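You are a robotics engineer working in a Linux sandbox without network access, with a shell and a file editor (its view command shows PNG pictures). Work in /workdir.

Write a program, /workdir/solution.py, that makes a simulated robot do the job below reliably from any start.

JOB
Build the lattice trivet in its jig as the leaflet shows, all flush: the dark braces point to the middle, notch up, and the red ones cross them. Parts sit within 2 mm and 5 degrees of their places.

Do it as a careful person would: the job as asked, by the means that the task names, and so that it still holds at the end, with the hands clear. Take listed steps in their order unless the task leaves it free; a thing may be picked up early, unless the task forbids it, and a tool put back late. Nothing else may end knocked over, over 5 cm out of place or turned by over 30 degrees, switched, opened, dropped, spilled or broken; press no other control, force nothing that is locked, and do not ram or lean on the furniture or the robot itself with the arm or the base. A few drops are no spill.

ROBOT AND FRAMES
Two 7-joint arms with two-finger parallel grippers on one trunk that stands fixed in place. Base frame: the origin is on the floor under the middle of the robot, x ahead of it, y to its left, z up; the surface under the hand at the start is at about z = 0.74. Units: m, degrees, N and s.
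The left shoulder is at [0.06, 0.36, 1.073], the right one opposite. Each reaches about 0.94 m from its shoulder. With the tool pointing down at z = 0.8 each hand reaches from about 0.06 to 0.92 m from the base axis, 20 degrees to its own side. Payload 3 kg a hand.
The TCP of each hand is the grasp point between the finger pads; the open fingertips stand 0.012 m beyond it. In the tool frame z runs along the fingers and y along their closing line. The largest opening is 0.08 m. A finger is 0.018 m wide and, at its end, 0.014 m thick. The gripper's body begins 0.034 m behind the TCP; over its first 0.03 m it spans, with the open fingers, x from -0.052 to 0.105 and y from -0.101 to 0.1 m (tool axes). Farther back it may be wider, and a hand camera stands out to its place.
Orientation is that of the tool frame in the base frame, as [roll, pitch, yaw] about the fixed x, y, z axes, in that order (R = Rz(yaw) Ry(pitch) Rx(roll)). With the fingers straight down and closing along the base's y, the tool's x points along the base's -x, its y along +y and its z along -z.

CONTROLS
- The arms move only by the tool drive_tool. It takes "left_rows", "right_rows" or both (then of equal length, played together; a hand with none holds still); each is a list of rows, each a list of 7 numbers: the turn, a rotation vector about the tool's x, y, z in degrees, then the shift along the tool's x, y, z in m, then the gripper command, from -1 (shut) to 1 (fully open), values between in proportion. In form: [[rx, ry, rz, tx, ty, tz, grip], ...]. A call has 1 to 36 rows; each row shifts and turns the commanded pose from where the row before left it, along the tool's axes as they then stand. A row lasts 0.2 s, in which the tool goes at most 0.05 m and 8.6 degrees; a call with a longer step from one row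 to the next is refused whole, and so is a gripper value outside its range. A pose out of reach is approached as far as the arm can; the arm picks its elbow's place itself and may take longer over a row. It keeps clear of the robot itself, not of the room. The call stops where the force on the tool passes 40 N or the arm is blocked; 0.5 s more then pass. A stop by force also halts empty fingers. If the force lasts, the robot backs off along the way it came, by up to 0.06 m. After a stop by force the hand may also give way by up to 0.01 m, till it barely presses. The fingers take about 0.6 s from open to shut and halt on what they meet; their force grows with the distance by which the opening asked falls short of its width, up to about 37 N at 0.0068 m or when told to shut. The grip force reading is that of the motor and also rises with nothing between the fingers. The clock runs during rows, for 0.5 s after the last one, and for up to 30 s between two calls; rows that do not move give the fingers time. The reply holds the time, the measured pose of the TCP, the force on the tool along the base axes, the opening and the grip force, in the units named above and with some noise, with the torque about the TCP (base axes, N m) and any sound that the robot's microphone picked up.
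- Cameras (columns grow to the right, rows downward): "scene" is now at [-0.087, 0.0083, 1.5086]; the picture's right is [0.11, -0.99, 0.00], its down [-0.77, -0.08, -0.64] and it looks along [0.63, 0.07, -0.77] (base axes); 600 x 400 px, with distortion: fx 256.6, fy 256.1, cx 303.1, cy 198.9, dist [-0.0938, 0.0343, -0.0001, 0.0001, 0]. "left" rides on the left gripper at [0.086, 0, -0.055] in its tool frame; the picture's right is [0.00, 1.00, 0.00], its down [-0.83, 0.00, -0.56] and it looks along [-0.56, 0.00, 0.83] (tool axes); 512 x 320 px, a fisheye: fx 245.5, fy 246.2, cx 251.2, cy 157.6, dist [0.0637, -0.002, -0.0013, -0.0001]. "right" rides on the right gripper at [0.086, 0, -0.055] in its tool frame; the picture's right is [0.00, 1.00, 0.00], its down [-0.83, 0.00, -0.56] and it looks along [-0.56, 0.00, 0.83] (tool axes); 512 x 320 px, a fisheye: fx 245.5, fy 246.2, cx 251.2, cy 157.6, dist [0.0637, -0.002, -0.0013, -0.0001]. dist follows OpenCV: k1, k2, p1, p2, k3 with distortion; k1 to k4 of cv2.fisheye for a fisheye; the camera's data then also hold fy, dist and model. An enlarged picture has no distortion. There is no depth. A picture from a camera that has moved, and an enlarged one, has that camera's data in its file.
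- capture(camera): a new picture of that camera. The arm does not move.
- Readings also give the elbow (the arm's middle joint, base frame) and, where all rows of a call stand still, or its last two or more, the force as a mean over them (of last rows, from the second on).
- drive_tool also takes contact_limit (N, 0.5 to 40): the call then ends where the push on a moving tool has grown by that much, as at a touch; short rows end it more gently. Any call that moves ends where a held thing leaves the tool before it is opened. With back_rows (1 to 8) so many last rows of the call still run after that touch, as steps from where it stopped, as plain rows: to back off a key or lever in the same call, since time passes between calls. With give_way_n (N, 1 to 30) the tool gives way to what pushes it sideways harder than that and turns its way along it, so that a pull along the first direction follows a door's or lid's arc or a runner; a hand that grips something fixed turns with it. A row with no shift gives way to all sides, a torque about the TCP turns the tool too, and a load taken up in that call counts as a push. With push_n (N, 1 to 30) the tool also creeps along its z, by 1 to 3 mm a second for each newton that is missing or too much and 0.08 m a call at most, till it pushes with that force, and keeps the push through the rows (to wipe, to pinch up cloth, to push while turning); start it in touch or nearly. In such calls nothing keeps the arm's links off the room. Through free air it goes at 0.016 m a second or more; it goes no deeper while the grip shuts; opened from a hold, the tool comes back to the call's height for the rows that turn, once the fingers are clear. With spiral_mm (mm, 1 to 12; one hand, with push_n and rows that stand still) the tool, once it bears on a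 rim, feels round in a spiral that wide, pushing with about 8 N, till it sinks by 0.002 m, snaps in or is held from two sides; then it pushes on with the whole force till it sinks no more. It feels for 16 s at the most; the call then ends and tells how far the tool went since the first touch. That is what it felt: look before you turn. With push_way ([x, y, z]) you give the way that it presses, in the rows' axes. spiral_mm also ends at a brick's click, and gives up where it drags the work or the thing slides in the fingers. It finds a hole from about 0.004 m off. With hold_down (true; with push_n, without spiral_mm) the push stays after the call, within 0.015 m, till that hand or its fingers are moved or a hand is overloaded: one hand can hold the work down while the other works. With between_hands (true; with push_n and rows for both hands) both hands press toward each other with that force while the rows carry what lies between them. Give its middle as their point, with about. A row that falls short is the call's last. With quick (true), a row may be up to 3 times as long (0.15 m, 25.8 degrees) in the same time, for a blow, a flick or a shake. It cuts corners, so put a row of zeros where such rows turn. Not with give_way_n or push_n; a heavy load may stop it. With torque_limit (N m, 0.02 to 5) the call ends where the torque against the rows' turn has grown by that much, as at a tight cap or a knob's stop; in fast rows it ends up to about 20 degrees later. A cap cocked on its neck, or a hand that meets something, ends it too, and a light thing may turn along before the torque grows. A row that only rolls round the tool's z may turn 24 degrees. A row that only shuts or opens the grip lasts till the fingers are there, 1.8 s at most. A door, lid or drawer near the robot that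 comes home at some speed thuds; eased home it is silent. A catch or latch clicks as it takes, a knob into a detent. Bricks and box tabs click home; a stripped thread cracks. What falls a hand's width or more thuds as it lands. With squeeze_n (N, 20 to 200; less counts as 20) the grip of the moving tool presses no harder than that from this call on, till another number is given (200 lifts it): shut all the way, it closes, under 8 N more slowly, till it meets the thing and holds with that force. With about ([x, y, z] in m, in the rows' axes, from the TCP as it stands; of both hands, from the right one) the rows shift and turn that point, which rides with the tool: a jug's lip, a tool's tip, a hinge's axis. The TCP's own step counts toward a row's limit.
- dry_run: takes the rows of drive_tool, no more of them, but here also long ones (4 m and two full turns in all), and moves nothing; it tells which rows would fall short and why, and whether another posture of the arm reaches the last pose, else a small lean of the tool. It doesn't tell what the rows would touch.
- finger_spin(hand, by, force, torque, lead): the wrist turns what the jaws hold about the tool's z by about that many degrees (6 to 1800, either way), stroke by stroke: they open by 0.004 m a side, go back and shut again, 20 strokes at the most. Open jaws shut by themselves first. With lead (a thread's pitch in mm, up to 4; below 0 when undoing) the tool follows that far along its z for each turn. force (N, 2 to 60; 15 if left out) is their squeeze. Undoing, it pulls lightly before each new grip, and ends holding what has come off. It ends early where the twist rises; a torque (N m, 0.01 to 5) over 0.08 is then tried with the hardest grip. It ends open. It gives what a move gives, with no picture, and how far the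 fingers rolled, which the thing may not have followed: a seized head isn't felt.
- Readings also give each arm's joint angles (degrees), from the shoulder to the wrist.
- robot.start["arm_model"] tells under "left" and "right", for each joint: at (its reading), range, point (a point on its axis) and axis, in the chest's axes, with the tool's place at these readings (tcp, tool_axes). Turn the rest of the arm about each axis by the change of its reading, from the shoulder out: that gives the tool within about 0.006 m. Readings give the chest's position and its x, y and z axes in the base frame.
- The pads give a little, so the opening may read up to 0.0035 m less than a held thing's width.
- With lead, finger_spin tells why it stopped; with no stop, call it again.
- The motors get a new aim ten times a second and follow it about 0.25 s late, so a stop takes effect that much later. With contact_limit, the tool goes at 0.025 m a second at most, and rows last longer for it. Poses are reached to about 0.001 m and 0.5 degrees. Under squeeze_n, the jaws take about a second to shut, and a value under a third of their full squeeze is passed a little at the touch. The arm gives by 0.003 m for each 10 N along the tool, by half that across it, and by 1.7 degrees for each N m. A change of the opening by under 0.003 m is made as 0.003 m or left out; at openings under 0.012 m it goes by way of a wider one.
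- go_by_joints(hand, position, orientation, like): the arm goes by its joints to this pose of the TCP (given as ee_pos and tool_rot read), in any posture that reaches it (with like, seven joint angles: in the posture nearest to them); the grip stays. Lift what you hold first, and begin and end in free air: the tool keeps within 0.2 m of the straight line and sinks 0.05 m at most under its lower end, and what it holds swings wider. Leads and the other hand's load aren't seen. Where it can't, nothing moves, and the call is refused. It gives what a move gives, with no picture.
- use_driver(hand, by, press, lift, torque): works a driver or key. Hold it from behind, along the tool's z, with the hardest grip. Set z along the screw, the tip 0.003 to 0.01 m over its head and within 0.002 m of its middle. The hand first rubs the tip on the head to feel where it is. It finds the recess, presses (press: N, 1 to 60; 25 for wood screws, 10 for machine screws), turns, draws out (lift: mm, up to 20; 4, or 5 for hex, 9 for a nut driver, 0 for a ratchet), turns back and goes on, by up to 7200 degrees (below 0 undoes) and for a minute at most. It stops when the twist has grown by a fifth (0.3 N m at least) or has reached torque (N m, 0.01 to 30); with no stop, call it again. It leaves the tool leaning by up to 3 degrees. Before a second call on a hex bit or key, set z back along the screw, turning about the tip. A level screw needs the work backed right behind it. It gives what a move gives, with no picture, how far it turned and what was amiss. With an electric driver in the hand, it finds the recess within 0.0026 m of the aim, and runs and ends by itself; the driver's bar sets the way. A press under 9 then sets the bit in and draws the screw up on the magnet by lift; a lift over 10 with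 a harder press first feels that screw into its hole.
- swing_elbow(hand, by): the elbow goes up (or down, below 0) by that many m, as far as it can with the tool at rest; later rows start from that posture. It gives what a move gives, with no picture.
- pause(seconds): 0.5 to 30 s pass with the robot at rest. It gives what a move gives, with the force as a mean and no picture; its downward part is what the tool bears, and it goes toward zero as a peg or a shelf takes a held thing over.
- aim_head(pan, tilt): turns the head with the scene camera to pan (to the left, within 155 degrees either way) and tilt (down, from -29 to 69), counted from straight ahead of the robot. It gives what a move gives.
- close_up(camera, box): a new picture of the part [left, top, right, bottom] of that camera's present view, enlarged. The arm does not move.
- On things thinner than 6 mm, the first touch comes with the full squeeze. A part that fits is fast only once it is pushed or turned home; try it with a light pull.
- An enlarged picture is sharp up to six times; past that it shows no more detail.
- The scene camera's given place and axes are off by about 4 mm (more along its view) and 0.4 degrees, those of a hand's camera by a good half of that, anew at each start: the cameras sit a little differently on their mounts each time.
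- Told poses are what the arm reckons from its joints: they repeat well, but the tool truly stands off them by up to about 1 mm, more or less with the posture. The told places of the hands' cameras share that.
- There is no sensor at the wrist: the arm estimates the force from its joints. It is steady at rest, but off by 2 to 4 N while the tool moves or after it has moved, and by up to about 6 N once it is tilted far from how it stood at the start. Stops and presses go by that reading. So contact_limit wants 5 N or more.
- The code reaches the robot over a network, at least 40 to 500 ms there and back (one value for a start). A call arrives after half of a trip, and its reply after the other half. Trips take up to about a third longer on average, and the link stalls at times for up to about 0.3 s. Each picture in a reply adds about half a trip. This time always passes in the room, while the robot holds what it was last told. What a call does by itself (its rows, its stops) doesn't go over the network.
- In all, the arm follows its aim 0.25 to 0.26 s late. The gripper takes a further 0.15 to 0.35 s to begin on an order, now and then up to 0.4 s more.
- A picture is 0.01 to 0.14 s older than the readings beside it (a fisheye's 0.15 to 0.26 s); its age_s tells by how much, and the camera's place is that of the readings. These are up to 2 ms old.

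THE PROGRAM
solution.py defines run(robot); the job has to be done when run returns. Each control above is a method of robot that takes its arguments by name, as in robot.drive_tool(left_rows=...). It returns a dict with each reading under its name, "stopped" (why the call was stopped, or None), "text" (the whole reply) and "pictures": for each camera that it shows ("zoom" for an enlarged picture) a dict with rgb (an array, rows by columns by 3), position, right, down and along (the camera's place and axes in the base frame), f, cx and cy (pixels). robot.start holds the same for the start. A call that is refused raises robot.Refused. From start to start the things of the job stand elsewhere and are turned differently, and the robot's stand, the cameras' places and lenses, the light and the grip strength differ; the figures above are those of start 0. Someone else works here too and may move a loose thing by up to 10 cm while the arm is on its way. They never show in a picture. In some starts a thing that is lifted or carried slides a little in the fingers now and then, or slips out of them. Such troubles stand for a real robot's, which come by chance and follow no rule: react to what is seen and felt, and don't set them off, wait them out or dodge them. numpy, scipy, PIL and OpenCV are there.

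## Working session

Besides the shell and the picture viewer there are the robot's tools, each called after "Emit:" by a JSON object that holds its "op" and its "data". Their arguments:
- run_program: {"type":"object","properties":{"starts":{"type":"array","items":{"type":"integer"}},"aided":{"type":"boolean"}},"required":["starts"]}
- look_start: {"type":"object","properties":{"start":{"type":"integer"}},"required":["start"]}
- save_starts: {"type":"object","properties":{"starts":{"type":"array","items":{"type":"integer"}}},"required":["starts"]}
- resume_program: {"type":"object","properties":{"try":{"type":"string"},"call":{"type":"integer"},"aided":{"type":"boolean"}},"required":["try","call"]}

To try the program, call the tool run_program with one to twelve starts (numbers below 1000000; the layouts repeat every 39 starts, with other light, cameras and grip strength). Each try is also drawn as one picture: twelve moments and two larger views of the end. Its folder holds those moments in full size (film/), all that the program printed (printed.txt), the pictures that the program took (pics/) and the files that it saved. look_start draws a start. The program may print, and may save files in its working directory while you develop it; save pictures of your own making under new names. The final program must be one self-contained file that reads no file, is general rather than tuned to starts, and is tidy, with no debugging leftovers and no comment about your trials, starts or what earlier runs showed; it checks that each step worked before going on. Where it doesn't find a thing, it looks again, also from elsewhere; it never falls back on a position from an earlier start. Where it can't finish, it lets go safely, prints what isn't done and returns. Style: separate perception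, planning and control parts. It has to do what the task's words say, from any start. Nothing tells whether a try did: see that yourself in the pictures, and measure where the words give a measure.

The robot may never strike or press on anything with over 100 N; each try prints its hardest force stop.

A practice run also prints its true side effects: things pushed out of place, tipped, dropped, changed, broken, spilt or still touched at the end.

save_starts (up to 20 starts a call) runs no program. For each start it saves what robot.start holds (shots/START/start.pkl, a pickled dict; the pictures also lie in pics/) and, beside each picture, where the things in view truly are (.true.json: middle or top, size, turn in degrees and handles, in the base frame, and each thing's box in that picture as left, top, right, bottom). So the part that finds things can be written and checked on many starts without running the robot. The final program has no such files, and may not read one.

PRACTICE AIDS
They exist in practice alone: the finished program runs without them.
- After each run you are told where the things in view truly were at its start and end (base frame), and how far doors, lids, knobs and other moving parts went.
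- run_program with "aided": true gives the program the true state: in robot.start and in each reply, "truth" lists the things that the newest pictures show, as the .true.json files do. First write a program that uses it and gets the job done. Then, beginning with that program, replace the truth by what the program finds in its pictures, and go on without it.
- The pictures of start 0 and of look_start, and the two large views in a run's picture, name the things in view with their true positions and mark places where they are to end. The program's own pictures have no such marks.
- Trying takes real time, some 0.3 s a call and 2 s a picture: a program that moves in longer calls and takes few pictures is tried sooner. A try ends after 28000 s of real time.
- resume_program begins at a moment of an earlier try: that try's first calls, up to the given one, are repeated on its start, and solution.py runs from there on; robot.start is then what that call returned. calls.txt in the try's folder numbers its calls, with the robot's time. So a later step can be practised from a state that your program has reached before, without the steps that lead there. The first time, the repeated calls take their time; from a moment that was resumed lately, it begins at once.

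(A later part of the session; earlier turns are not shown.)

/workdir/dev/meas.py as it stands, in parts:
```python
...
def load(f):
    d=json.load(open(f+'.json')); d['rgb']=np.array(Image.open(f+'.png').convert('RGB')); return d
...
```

View /tmp/a.png

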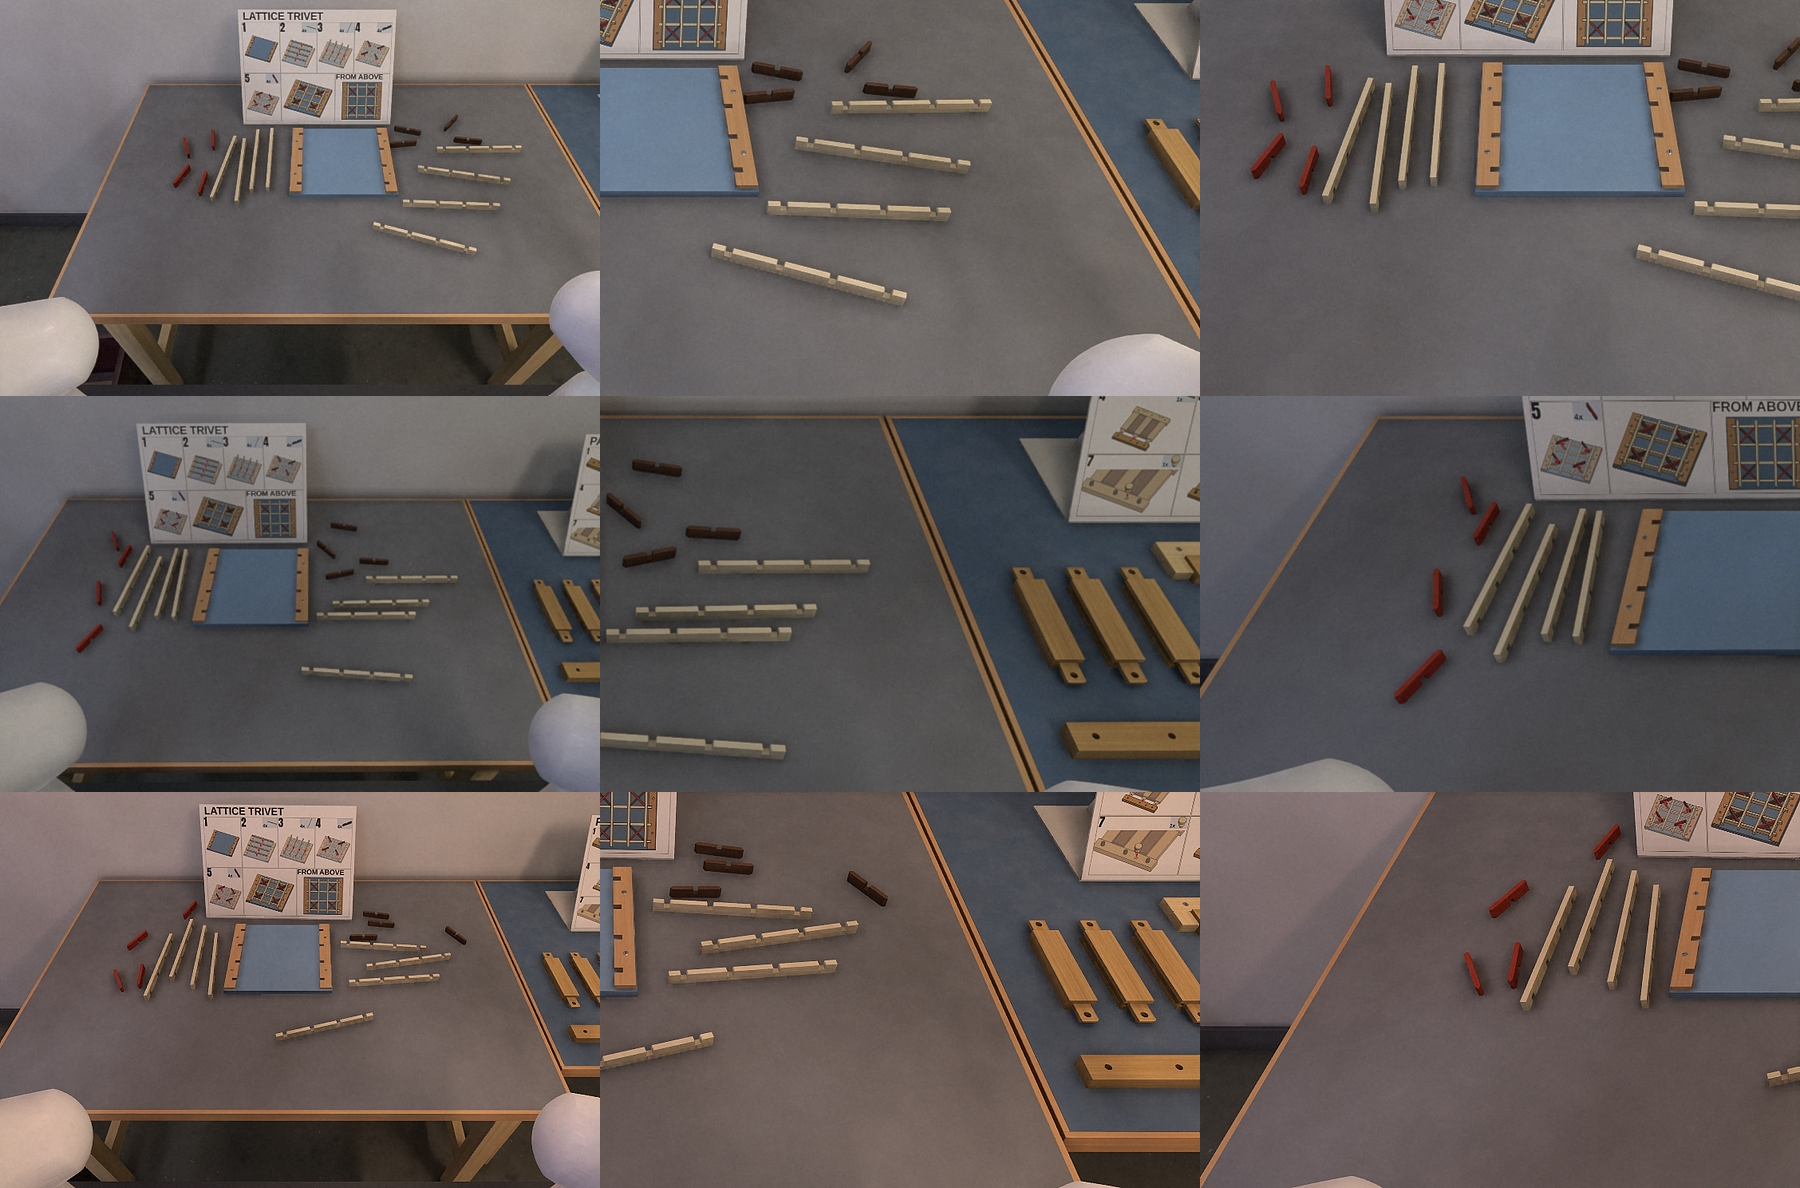

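View /tmp/b.png

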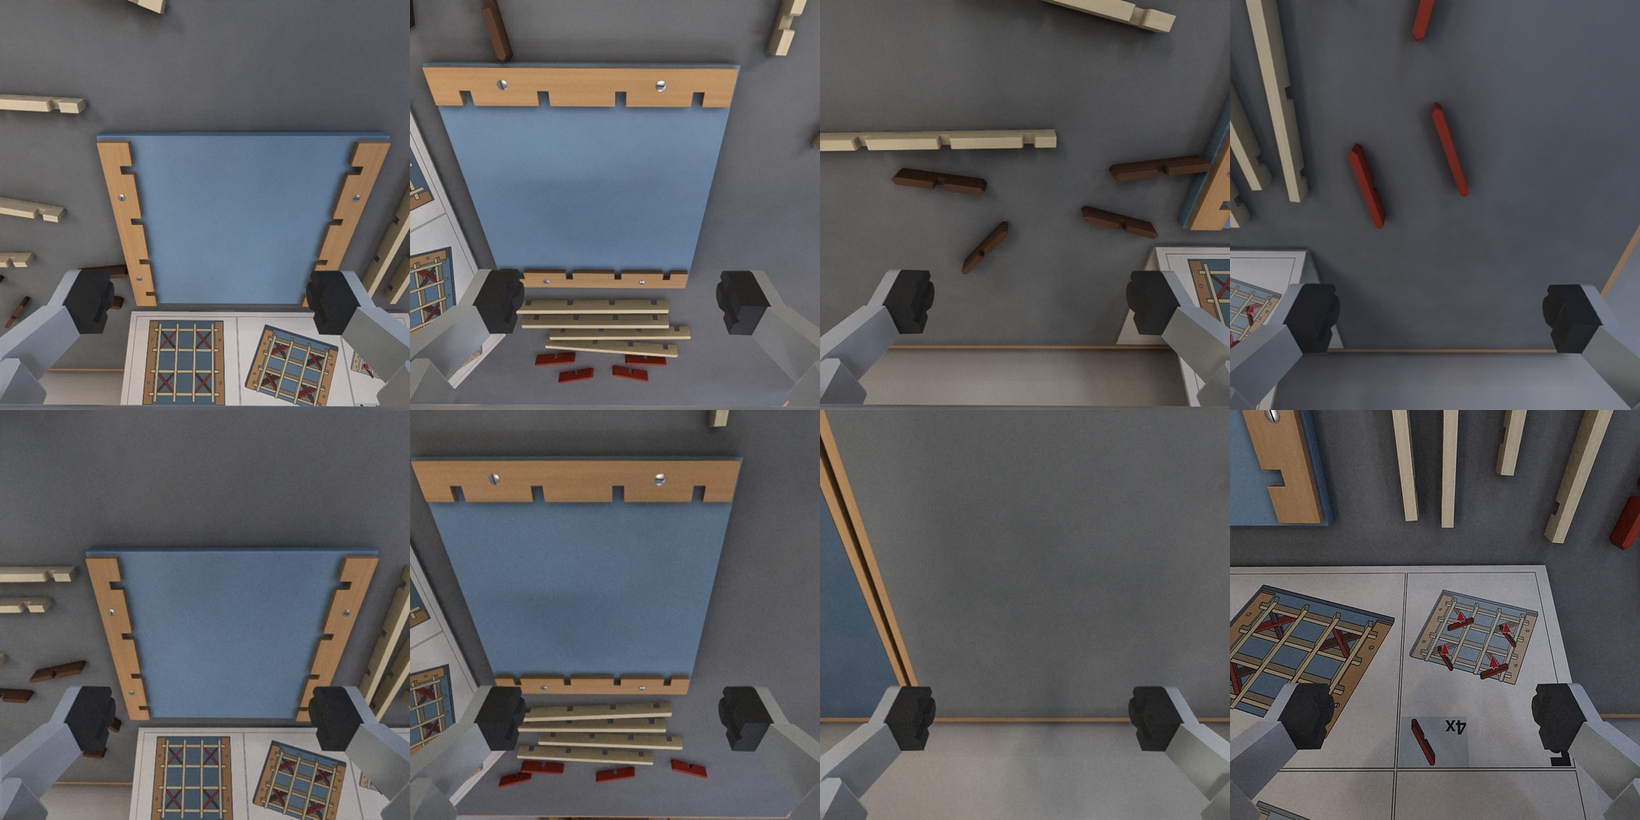

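```bash
cd /workdir; ls; ls dev runs; cat dev/collect.py; cat dev/eng0.py
```

```text
dev
pics
runs
shots
solution.py
start0
dev:
collect.py
eng0.py
explore_base.py
meas.py
mont.py

runs:
001_start0
003_start1
004_start1
005_start1
006_start1
006_start11
006_start12
006_start13
006_start18
006_start19
006_start2
006_start3
006_start5
006_start6
006_start7
006_start8
import numpy as np, pickle, cv2
from scipy import ndimage as ndi
from scipy.spatial.transform import Rotation as Rot
def R_of(rpy): return Rot.from_euler('xyz', rpy, degrees=True).as_matrix()
def run(robot):
    s=robot.start; log=[]
    aim={h:np.r_[s[h+'_ee_pos'],180+(s[h+'_tool_rot'][0]%360-180),s[h+'_tool_rot'][1],s[h+'_tool_rot'][2]%360] for h in('left','right')}
    st=[s]
    def go(grip=1,**goals):
        n=int(max(max(np.linalg.norm((g-aim[h])[:3])/0.045,np.abs((g-aim[h])[3:]).sum()/8) for h,g in goals.items()))+1
        rows={}
        for h,g in goals.items():
            q=np.linspace(aim[h],g,n+1); rows[h+'_rows']=[[*map(float,Rot.from_matrix(R_of(a[3:]).T@R_of(b[3:])).as_rotvec(degrees=True)),*map(float,R_of(a[3:]).T@(b[:3]-a[:3])),grip] for a,b in zip(q,q[1:])]; aim[h]=np.array(g)
        for i in range(0,n,36): r=st[0]=robot.drive_tool(**{k:v[i:i+36] for k,v in rows.items()})
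        for h in goals: print(h,np.round(aim[h],3),r[h+'_ee_pos'],r[h+'_tool_rot'],r[h+'_joint angles'],r['stopped'])
    def shot(cam,box,tag):
        r=robot.close_up(camera=cam,box=box) if box else robot.capture(camera=cam); z=r['pictures']['zoom' if box else cam]
        log.append(dict(tag=tag,cam=cam,pic=z,box=box,state={k:v for k,v in st[0].items() if k!='pictures'})); return z
    park={'left':np.array([.28,.66,1.0,180,0,210]),'right':np.array([.28,-.66,1.0,180,0,150])}
    go(**park)
    robot.aim_head(pan=0,tilt=48)
    p=shot('scene',None,'scene')
    Rc=np.array([p['right'],p['down'],p['along']])
    def uv(P): q=(np.array(P)-p['position'])@Rc.T; return p['f']*q[:,:2]/q[:,2:]+[p['cx'],p['cy']]
    for y0,y1 in((-.55,.6),(-.55,-.1),(-.2,.25),(.15,.6)):
        u=uv([[x,y,.74] for x in(.33,1.02) for y in(y0,y1)]); lo,hi=u.min(0),u.max(0)
        z=shot('scene',[int(max(0,lo[0])),int(lo[1]),int(min(600,hi[0])),int(hi[1])],'tile')
    z=log[1]['pic']; im=cv2.GaussianBlur(z['rgb'].astype(np.float32),(0,0),1); w=np.log((im[...,2]+5)/(im[...,0]+5)); w-=np.median(w[200:,150:450]); l,n=ndi.label(w>0.22)
    for k in range(1,n+1):
        yy,xx=np.nonzero(l==k)
        if len(yy)<2000: continue
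        d=np.c_[(xx-z['cx'])/z['f'],(yy-z['cy'])/z['f'],np.ones(len(xx))]@Rc; P=z['position']+d*((.752-z['position'][2])/d[:,2:]); c=(P.min(0)+P.max(0))/2
        if abs(c[1])<.25: J=c
    print('jig',J)
    for h,sg in(('right',1),('left',-1)):
        go(**{h:np.array([J[0]-.12,J[1]-sg*.03,.92,180,0,180])}); shot(h,[96,20,406,300],'cal')
        go(**{h:np.array([J[0]-.03,J[1]-sg*.07,.92,180,0,180+sg*90])}); shot(h,[96,20,406,300],'cal')
        go(**{h:np.array([.62,-sg*.30,.92,180,0,180])}); shot(h,[96,20,406,300],'parts')
        go(**{h:np.array([.78,-sg*.34,.88,180,0,180])}); shot(h,[96,20,406,300],'parts')
        go(**{h:park[h]})
    pickle.dump(dict(log=log,start=s),open('log.pkl','wb'))
import numpy as np, cv2
from scipy.spatial import ConvexHull
from scipy.spatial.transform import Rotation as Rot
MM=1e-3
def pose(p=(0,0,0),yaw=0,R=None):
    T=np.eye(4); T[:3,3]=p; T[:3,:3]=Rot.from_euler('z',yaw,degrees=True).as_matrix() if R is None else R; return T
def twist(v):
    T=np.eye(4); T[:3,3]=v[:3]; T[:3,:3]=Rot.from_rotvec(v[3:]).as_matrix(); return T
def app(T,P): return P@T[:3,:3].T+T[:3,3]
inv=np.linalg.inv
def extrude(profile,axis,lo,hi):
    pr=np.array(profile,float)
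    a=np.insert(pr,axis,lo,axis=1); b=np.insert(pr,axis,hi,axis=1); return a,b
def prism_edges(profile,axis,lo,hi):
    a,b=extrude(profile,axis,lo,hi)
    return [*zip(a,np.roll(a,-1,0)),*zip(b,np.roll(b,-1,0)),*zip(a,b)]
def box(x0,x1,y0,y1,z0,z1): return np.array([[x,y,z] for x in(x0,x1) for y in(y0,y1) for z in(z0,z1)])
def box_edges(x0,x1,y0,y1,z0,z1): return prism_edges([(x0,y0),(x1,y0),(x1,y1),(x0,y1)],2,z0,z1)
class Solid:
    def __init__(s,pieces,edges,fast=False):
        s.edges=np.array(edges,float)*MM
        if fast: return
        s.mat=[m for m,_ in pieces]
        eq=[np.unique(np.round(ConvexHull(np.array(p)*MM).equations,7),axis=0) for _,p in pieces]
        k=max(map(len,eq)); s.planes=np.array([np.vstack([e]+[e[:1]]*(k-len(e))) for e in eq])
def bar(d,fast=False):
    L,W,H,P,N,C,D=[d[k] for k in 'L W H P N C D'.split()]
    h=H/2; prof=[(-L/2,-h),(-L/2,h)]; 
    for c in np.array([-1.5,-.5,.5,1.5])*P:
        prof+=[(c-N/2-C,h),(c-N/2,h-d['C2']),(c-N/2,h-D),(c+N/2,h-D),(c+N/2,h-d['C2']),(c+N/2+C,h)]
    prof+=[(L/2,h),(L/2,-h)]
    pcs=[('pale',box(-L/2,L/2,-W/2,W/2,-h,h-D))]
    top=prof[:]; 
    for part in (top[0:5],top[5:11],top[11:17],top[17:23],top[23:]):
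        pcs.append(('pale',np.vstack(extrude(part,1,-W/2,W/2))))
    return Solid(pcs,prism_edges(prof,1,-W/2,W/2),fast)
def jig(d,fast=False):
    P,S,I,E,O,RL,RH,BX,BY,BH=[d[k] for k in 'P S I E O RL RH BX BY BH'.split()]
    pcs=[('blue',box(-BX,BX,-BY,BY,-BH,0))]; ed=box_edges(-BX,BX,-BY,BY,-BH,0)
    for s in(1,-1):
        prof=[(-RL,O),(-RL,I)]
        for c in np.array([-1.5,-.5,.5,1.5])*P: prof+=[(c-S/2,I),(c-S/2,E),(c+S/2,E),(c+S/2,I)]
        prof+=[(RL,I),(RL,O)]
        ed+=prism_edges([(x,s*y) for x,y in prof],2,0,RH)
        pcs.append(('rail',box(-RL,RL,s*E,s*O,0,RH)))
        xs=[p[0] for p in prof if p[1]==I]
        for a,b in zip(xs[::2],xs[1::2]): pcs.append(('rail',box(a,b,s*I,s*E,0,RH)))
    return Solid(pcs,ed,fast)
def brace(d,fast=False):
    T,W,H,N,C,D,SH,TT,TZ=[d[k] for k in 'T W H N C D SH TT TZ'.split()]
    h=H/2;w=W/2; ed=[]; pcs=[('dark',box(-N,N,-w,w,-h,h-D))]
    for s in (1,-1):
        S2=d['S2']
        side=[(s*N/2,h-D),(s*N/2,h-d['C2']),(s*(N/2+C),h),(s*S2,h),(s*SH,h-TZ),(s*SH,TZ-h),(s*S2,-h),(0,-h)]
        a,b=extrude(side,1,-w,w)
        tip=np.array([(s*TT,0,h),(s*T,0,h-TZ),(s*T,0,TZ-h),(s*TT,0,-h)])
        pcs.append(('dark',np.vstack([a[:-1],b[:-1],tip,box(s*N/2,s*N,-w,w,-h,0)])))
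        for q in(a,b):
            ed+=[*zip(q[:-1],q[1:]),(q[0],q[0]*[0,1,1]),(q[3],tip[0]),(q[6],tip[3]),(q[4],tip[1]),(q[5],tip[2])]
        ed+=[*zip(a[:3],b[:3]),*zip(tip[:-1],tip[1:])]
    return Solid(pcs,ed,fast)
def trace(bodies,o,D):
    n=len(D); depth=np.full(n,np.inf); face=np.full(n,-1)
    for bi,(s,T) in enumerate(bodies):
        oo=app(inv(T),o); dd=D@T[:3,:3]
        den=np.einsum('nk,pqk->npq',dd,s.planes[...,:3]); num=-(s.planes[...,:3]@oo+s.planes[...,3])
        with np.errstate(all='ignore'): t=num/den
        tin=np.where(den<0,t,-np.inf); k=tin.argmax(2); tin=tin.max(2); tout=np.where(den>0,t,np.inf).min(2)
        tin=np.where((tin<tout)&(tin>0),tin,np.inf); p=tin.argmin(1); i=np.arange(n); t=tin[i,p]
        pl=s.planes[p,k[i,p]]; fid=np.abs(np.round(pl@[131,517,911,77777])).astype(int)+bi*1000003+np.round(pl[:,:3]@[1,2,4]+8).astype(int)*50021
        m=t<depth; depth[m]=t[m]; face[m]=fid[m]
    return depth,face
class View:
    def __init__(s,pic):
        s.rgb=pic['rgb']; s.f=pic['f']; s.c=np.array([pic['cx'],pic['cy']])
        R=np.array([pic['right'],pic['down'],pic['along']]).T; R=Rot.from_matrix(R).as_matrix()
        s.T=pose(pic['position'],R=R); s.img=s.rgb.astype(np.float32)
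    def proj(s,P,T=None):
        q=app(inv(s.T if T is None else T),P); return s.f*q[...,:2]/q[...,2:]+s.c
    def rays(s,uv,T): return np.c_[(uv-s.c)/s.f,np.ones(len(uv))]@T[:3,:3].T
def samples(v,Tc,bodies,bi,step=5,clean=3):
    s,T=bodies[bi]; E=app(T,s.edges); z=app(inv(Tc),E)[...,2]; uv=v.proj(E,Tc)
    ln=np.linalg.norm(uv[:,1]-uv[:,0],axis=1); cnt=np.where(z.min(1)>0.01,np.minimum(ln/step,600),0).astype(int)
    e=np.repeat(np.arange(len(E)),cnt); fr=np.concatenate([(np.arange(c)+.5)/c for c in cnt if c])
    P=E[e,0]+fr[:,None]*(E[e,1]-E[e,0]); p=v.proj(P,Tc); t=(uv[e,1]-uv[e,0])/ln[e,None]; n=t[:,::-1]*[1,-1]
    h,w=v.rgb.shape[:2]; ok=(p>6).all(1)&(p[:,0]<w-6)&(p[:,1]<h-6)
    e,fr,P,p,n=e[ok],fr[ok],P[ok],p[ok],n[ok]
    zz=app(inv(Tc),P)[:,2]; d,_=trace(bodies,Tc[:3,3],v.rays(p,Tc)); ok=d>zz-0.0002
    f=[trace(bodies,Tc[:3,3],v.rays(p+n*o,Tc))[1] for o in(-clean,-.7,.7,clean)]
    ok&=(f[0]==f[1])&(f[2]==f[3])&(f[1]!=f[2])
    sil=(f[1]<0)|(f[2]<0)
    return e[ok],fr[ok],p[ok],n[ok],sil[ok]
def find(v,p,n,rng,sig=1.0):
    o=np.arange(-rng-4,rng+4.01,.5); t=n[:,::-1]*[1,-1]; prof=0
    for k in(-1.5,0,1.5):
        q=(p[:,None]+n[:,None]*o[None,:,None]+t[:,None]*k).astype(np.float32)
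        prof=prof+cv2.remap(v.img,q[...,0],q[...,1],cv2.INTER_LINEAR,borderMode=cv2.BORDER_REPLICATE)/3
    from scipy.ndimage import gaussian_filter1d
    g=np.linalg.norm(gaussian_filter1d(prof,sig*2,axis=1,order=1),axis=2)[:,7:-7]*2; o=o[7:-7]
    pk=(g[:,1:-1]>=g[:,:-2])&(g[:,1:-1]>g[:,2:])
    sc=np.where(pk,np.minimum(g[:,1:-1],8)*np.exp(-.5*(o[1:-1]/rng/0.8)**2),0); k=sc.argmax(1)+1; i=np.arange(len(p))
    a,b,c=g[i,k-1],g[i,k],g[i,k+1]; sub=.5*(a-c)/np.minimum(a-2*b+c,-1e-6)
    return o[k]+.5*np.clip(sub,-1,1),np.where(sc.max(1)>0,b,0)
```

View /workdir/start0/pics/000_scene.png

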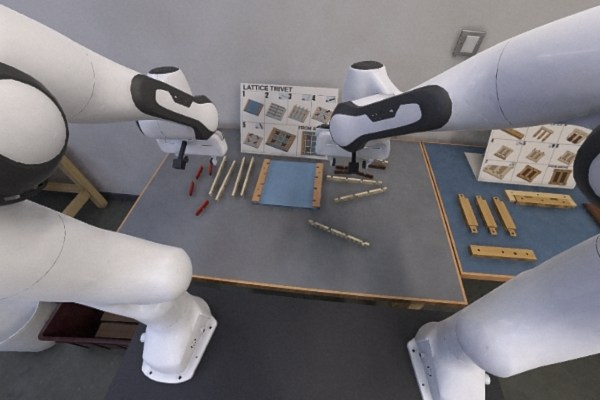

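```bash
cd /workdir; cat dev/mont.py; cat dev/explore_base.py; ls runs/006_start1 runs/006_start1/pics; ls shots/1 shots/1/pics; cat shots/1/pics/000_scene.true.json | head -c 2500; python3 - <<'E'
import pickle,numpy as np
from PIL import Image
d=pickle.load(open('runs/006_start7/log.pkl','rb'))
for i,l in enumerate(d['log']):
    p=l['pic']; print(i,l['tag'],l['cam'],p['rgb'].shape,{k:v for k,v in p.items() if k!='rgb'})
ims=[d['log'][i]['pic']['rgb'] for i in (1,2,3,4)]
Image.fromarray(np.vstack([np.hstack(ims[:2]),np.hstack(ims[2:])])).save('/tmp/a.png')
ims=[d['log'][i]['pic']['rgb'] for i in (5,6,7,8,11,12)]
Image.fromarray(np.vstack([np.hstack(ims[:3]),np.hstack(ims[3:])])).save('/tmp/b.png')
E
```

```text
import sys
from PIL import Image
def mont(files,out,cols=3,scale=1.0):
    ims=[Image.open(f).convert('RGB') for f in files]
    ims=[i.resize((int(i.width*scale),int(i.height*scale)),Image.LANCZOS) for i in ims]
    w=max(i.width for i in ims);h=max(i.height for i in ims)
    W=Image.new('RGB',(w*cols,h*((len(ims)+cols-1)//cols)))
    for k,i in enumerate(ims): W.paste(i,((k%cols)*w,(k//cols)*h))
    W.save(out)
if __name__=='__main__':
    mont(sys.argv[4:],sys.argv[1],int(sys.argv[2]),float(sys.argv[3]))
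import numpy as np, pickle
from scipy.spatial.transform import Rotation as Rot
def R_of(rpy): return Rot.from_euler('xyz', rpy, degrees=True).as_matrix()
class X:
    def __init__(s,robot):
        s.robot=robot; s.r=robot.start; s.log=[]; s.grip={'left':1,'right':1}
    def go(s,hand,p,rpy,grip=None,its=1,**kw):
        if grip is None: grip=s.grip[hand]
        s.grip[hand]=grip
        for it in range(its):
            r=s.r; p0=np.array(r[hand+'_ee_pos']); R0=R_of(r[hand+'_tool_rot']); R1=R_of(rpy)
            rv=Rot.from_matrix(R0.T@R1).as_rotvec(degrees=True); d=np.array(p)-p0
            n=int(max(1,np.ceil(np.linalg.norm(d)/0.04),np.ceil(np.linalg.norm(rv)/7)))
            rows=[];R=R0
            for i in range(n):
                rows.append([*(rv/n),*(R.T@d/n),grip]); R=R@Rot.from_rotvec(rv/n,degrees=True).as_matrix()
            if not kw: rows+=[[0,0,0,0,0,0,grip]]*3
            s.r=s.robot.drive_tool(**{hand+'_rows':[[float(x) for x in r] for r in rows]},**kw)
            print(hand,np.round(p,4),s.r[hand+'_ee_pos'],s.r[hand+'_tool_rot'],s.r[hand+'_wrist_force'],s.r[hand+'_grip_width'],s.r['stopped'],s.r['clock'],s.r['text'].split('\n')[-1][:150])
        return s.r
    def zoom(s,cam,P,half,tag=''):
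        if cam=='scene':
            c=s.robot.start['pictures']['scene']; q=np.array([c['right'],c['down'],c['along']])@(np.array(P)-c['position'])
            u,v=c['f']*q[:2]/q[2]+[c['cx'],c['cy']]; W,H=600,400
        else:
            R=R_of(s.r[cam+'_tool_rot']); t=R.T@(np.array(P)-s.r[cam+'_ee_pos'])-[0.086,0,-0.055]
            q=np.array([[0,1,0],[-.8266,0,-.5628],[-.5628,0,.8266]])@t
            th=np.arctan2(np.hypot(*q[:2]),q[2]); td=th*(1+0.0637*th**2)
            u,v=245.5*td*q[:2]/np.hypot(*q[:2])+[251.2,157.6]; W,H=512,320
        box=[int(max(0,u-half)),int(max(0,v-half)),int(min(W,u+half)),int(min(H,v+half))]
        r=s.robot.close_up(camera=cam,box=box); z=r['pictures']['zoom']
        print('zoom',len(s.log),tag,box,r['text'],z['f'],z['cx'],z['cy'],z['rgb'].shape)
        s.log.append(dict(tag=tag,cam=cam,pic=z,box=box,state={k:v for k,v in s.r.items() if k!='pictures'}))
        pickle.dump(s.log,open('log.pkl','wb'))
runs/006_start1:
calls.txt
film
film.png
log.pkl
pics
printed.txt
solution.py

runs/006_start1/pics:
000_left.json
000_left.png
000_right.json
000_right.png
000_scene.json
000_scene.png
003_scene.json
003_scene.png
004_zoom.json
004_zoom.png
005_zoom.json
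005_zoom.png
006_zoom.json
006_zoom.png
007_zoom.json
007_zoom.png
010_zoom.json
010_zoom.png
012_zoom.json
012_zoom.png
015_zoom.json
015_zoom.png
017_zoom.json
017_zoom.png
021_zoom.json
021_zoom.png
024_zoom.json
024_zoom.png
026_zoom.json
026_zoom.png
029_zoom.json
029_zoom.png
shots/1:
pics
start.pkl

shots/1/pics:
000_left.json
000_left.png
000_left.true.json
000_right.json
000_right.png
000_right.true.json
000_scene.json
000_scene.png
000_scene.true.json
{"time_s": 0.0, "things": [{"name": "lattice bar", "centre": [0.443, -0.095, 0.748], "size": [0.226, 0.008, 0.017], "yaw": 93.0, "tilt": 0, "foot_top_z": [0.74, 0.757], "box": [286, 238, 364, 250]}, {"name": "lattice bar", "centre": [0.664, 0.193, 0.749], "size": [0.226, 0.008, 0.017], "yaw": -1.0, "tilt": 180, "foot_top_z": [0.74, 0.757], "box": [227, 169, 239, 221]}, {"name": "dark brace", "centre": [0.756, -0.185, 0.748], "size": [0.075, 0.007, 0.017], "yaw": -106.0, "tilt": 0, "foot_top_z": [0.74, 0.757], "box": [332, 167, 353, 174]}, {"name": "red brace", "centre": [0.585, 0.419, 0.748], "size": [0.075, 0.007, 0.017], "yaw": -10.0, "tilt": 180, "foot_top_z": [0.74, 0.757], "box": [154, 203, 167, 224]}, {"name": "lattice bar", "centre": [0.501, -0.27, 0.748], "size": [0.226, 0.008, 0.017], "yaw": -90.0, "tilt": 0, "foot_top_z": [0.74, 0.757], "box": [343, 221, 417, 229]}, {"name": "lattice bar", "centre": [0.654, 0.253, 0.749], "size": [0.226, 0.008, 0.017], "yaw": 0.0, "tilt": 180, "foot_top_z": [0.74, 0.757], "box": [208, 170, 221, 224]}, {"name": "dark brace", "centre": [0.761, -0.283, 0.748], "size": [0.075, 0.007, 0.017], "yaw": 62.0, "tilt": 0, "foot_top_z": [0.74, 0.757], "box": [359, 163, 380, 174]}, {"name": "red brace", "centre": [0.523, 0.287, 0.748], "size": [0.075, 0.007, 0.017], "yaw": -16.0, "tilt":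 180, "foot_top_z": [0.74, 0.757], "box": [191, 216, 204, 238]}, {"name": "lattice bar", "centre": [0.672, -0.241, 0.748], "size": [0.226, 0.008, 0.017], "yaw": -115.0, "tilt": 0, "foot_top_z": [0.74, 0.757], "box": [329, 175, 395, 198]}, {"name": "lattice bar", "centre": [0.801, 0.293, 0.749], "size": [0.226, 0.008, 0.017], "yaw": -1.0, "tilt": 180, "foot_top_z": [0.74, 0.757], "box": [203, 145, 216, 190]}, {"name": "dark brace", "centre": [0.796, -0.167, 0.748], "size": [0.075, 0.007, 0.017], "yaw": -93.0, "tilt": 0, "foot_top_z": [0.74, 0.757], "box": [325, 161, 346, 165]}, {"name": "red brace", "centre": [0.79, 0.442, 0.748], "size": [0.075, 0.007, 0.017], "yaw": -19.0, "tilt": 180, "foot_top_z": [0.74, 0.757], "box": [162, 162, 173, 178]}, {"name": "lattice bar", "centre": [0.574, -0.254, 0.748], "size": [0.226, 0.008, 0.017], "yaw": 93.0, "tilt": 0, "foot_top_z": [0.74, 0.757], "box": [335, 202, 405, 213]}, {"name": "lattice bar", "centre": [0.692, 0.334, 0.749], "size": [0.226, 0.008, 0.017], "yaw": -8.0, "tilt": 180, "foot_top_z": [0.74, 0.757], "box": [179, 164, 204, 215]}, {"name": "dark brace", "centre": [0.935, -0.282, 0.748], "siz0 scene scene (400, 600, 3) {'position': array([-8.4300e-02, -1.0000e-04,  1.5121e+00]), 'right': array([-0.0012, -1.    ,  0.    ]), 'down': array([-0.742 ,  0.0009, -0.6704]), 'along': array([ 0.6704, -0.0008, -0.742 ]), 'f': 302.5, 'cx': 303.1, 'cy': 198.9, 'fy': 301.9, 'dist': array([-0.0938,  0.0343, -0.0001,  0.0001,  0.    ]), 'model': 'radial', 'age_s': 0.023}
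1 tile scene (396, 600, 3) {'position': array([-8.4300e-02, -1.0000e-04,  1.5121e+00]), 'right': array([-0.0012, -1.    ,  0.    ]), 'down': array([-0.742 ,  0.0009, -0.6704]), 'along': array([ 0.6704, -0.0008, -0.742 ]), 'f': 425.0, 'cx': 314.9, 'cy': 194.6, 'age_s': 0.021}
2 tile scene (396, 600, 3) {'position': array([-8.4300e-02, -1.0000e-04,  1.5121e+00]), 'right': array([-0.0012, -1.    ,  0.    ]), 'down': array([-0.742 ,  0.0009, -0.6704]), 'along': array([ 0.6704, -0.0008, -0.742 ]), 'f': 797.8, 'cx': 3.5, 'cy': 191.9, 'age_s': 0.019}
3 tile scene (396, 600, 3) {'position': array([-8.4300e-02, -1.0000e-04,  1.5121e+00]), 'right': array([-0.0012, -1.    ,  0.    ]), 'down': array([-0.742 ,  0.0009, -0.6704]), 'along': array([ 0.6704, -0.0008, -0.742 ]), 'f': 818.8, 'cx': 327.9, 'cy': 191.9, 'age_s': 0.016}
4 tile scene (396, 600, 3) {'position': array([-8.4300e-02, -1.0000e-04,  1.5121e+00]), 'right': array([-0.0012, -1.    ,  0.    ]), 'down': array([-0.742 ,  0.0009, -0.6704]), 'along': array([ 0.6704, -0.0008, -0.742 ]), 'f': 792.7, 'cx': 639.6, 'cy': 191.8, 'age_s': 0.014}
5 cal right (512, 512, 3) {'position': array([5.147e-01, 3.000e-04, 9.746e-01]), 'right': array([ 2.7e-03,  1.0e+00, -3.0e-04]), 'down': array([ 0.8271, -0.0021,  0.5622]), 'along': array([ 0.5622, -0.0017, -0.8271]), 'f': 322.6, 'cx': 256.2, 'cy': 251.0, 'age_s': 0.175}
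6 cal right (512, 512, 3) {'position': array([ 0.6901, -0.126 ,  0.975 ]), 'right': array([-1.    ,  0.0035, -0.0011]), 'down': array([0.0023, 0.8296, 0.5584]), 'along': array([ 0.0029,  0.5584, -0.8296]), 'f': 322.6, 'cx': 256.2, 'cy': 251.0, 'age_s': 0.196}
7 parts right (512, 512, 3) {'position': array([ 0.5356, -0.3001,  0.9748]), 'right': array([ 0.0052,  1.    , -0.0036]), 'down': array([ 0.8265, -0.0022,  0.5631]), 'along': array([ 0.5631, -0.0059, -0.8265]), 'f': 322.6, 'cx': 256.2, 'cy': 251.0, 'age_s': 0.177}
8 parts right (512, 512, 3) {'position': array([ 0.6944, -0.3407,  0.936 ]), 'right': array([ 0.0033,  1.    , -0.004 ]), 'down': array([ 8.265e-01, -4.000e-04,  5.629e-01]), 'along': array([ 0.5629, -0.0051, -0.8265]), 'f': 322.6, 'cx': 256.2, 'cy': 251.0, 'age_s': 0.171}
9 cal left (512, 512, 3) {'position': array([0.5121, 0.0601, 0.9725]), 'right': array([-3.3e-03,  1.0e+00,  8.0e-04]), 'down': array([0.8255, 0.0022, 0.5645]), 'along': array([ 0.5645,  0.0026, -0.8255]), 'f': 322.6, 'cx': 256.2, 'cy': 251.0, 'age_s': 0.215}
10 cal left (512, 512, 3) {'position': array([0.6881, 0.1866, 0.9729]), 'right': array([ 1.    ,  0.0018, -0.0046]), 'down': array([ 0.0041, -0.8266,  0.5628]), 'along': array([-0.0028, -0.5628, -0.8266]), 'f': 322.6, 'cx': 256.2, 'cy': 251.0, 'age_s': 0.219}
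11 parts left (512, 512, 3) {'position': array([0.5336, 0.3012, 0.9732]), 'right': array([-5.e-04,  1.e+00, -6.e-04]), 'down': array([8.291e-01, 8.000e-04, 5.591e-01]), 'along': array([ 5.591e-01, -2.000e-04, -8.291e-01]), 'f': 322.6, 'cx': 256.2, 'cy': 251.0, 'age_s': 0.189}
12 parts left (512, 512, 3) {'position': array([0.6937, 0.3409, 0.9336]), 'right': array([ 1.1e-03,  1.0e+00, -9.0e-04]), 'down': array([ 8.295e-01, -4.000e-04,  5.584e-01]), 'along': array([ 0.5584, -0.0013, -0.8295]), 'f': 322.6, 'cx': 256.2, 'cy': 251.0, 'age_s': 0.198}
```

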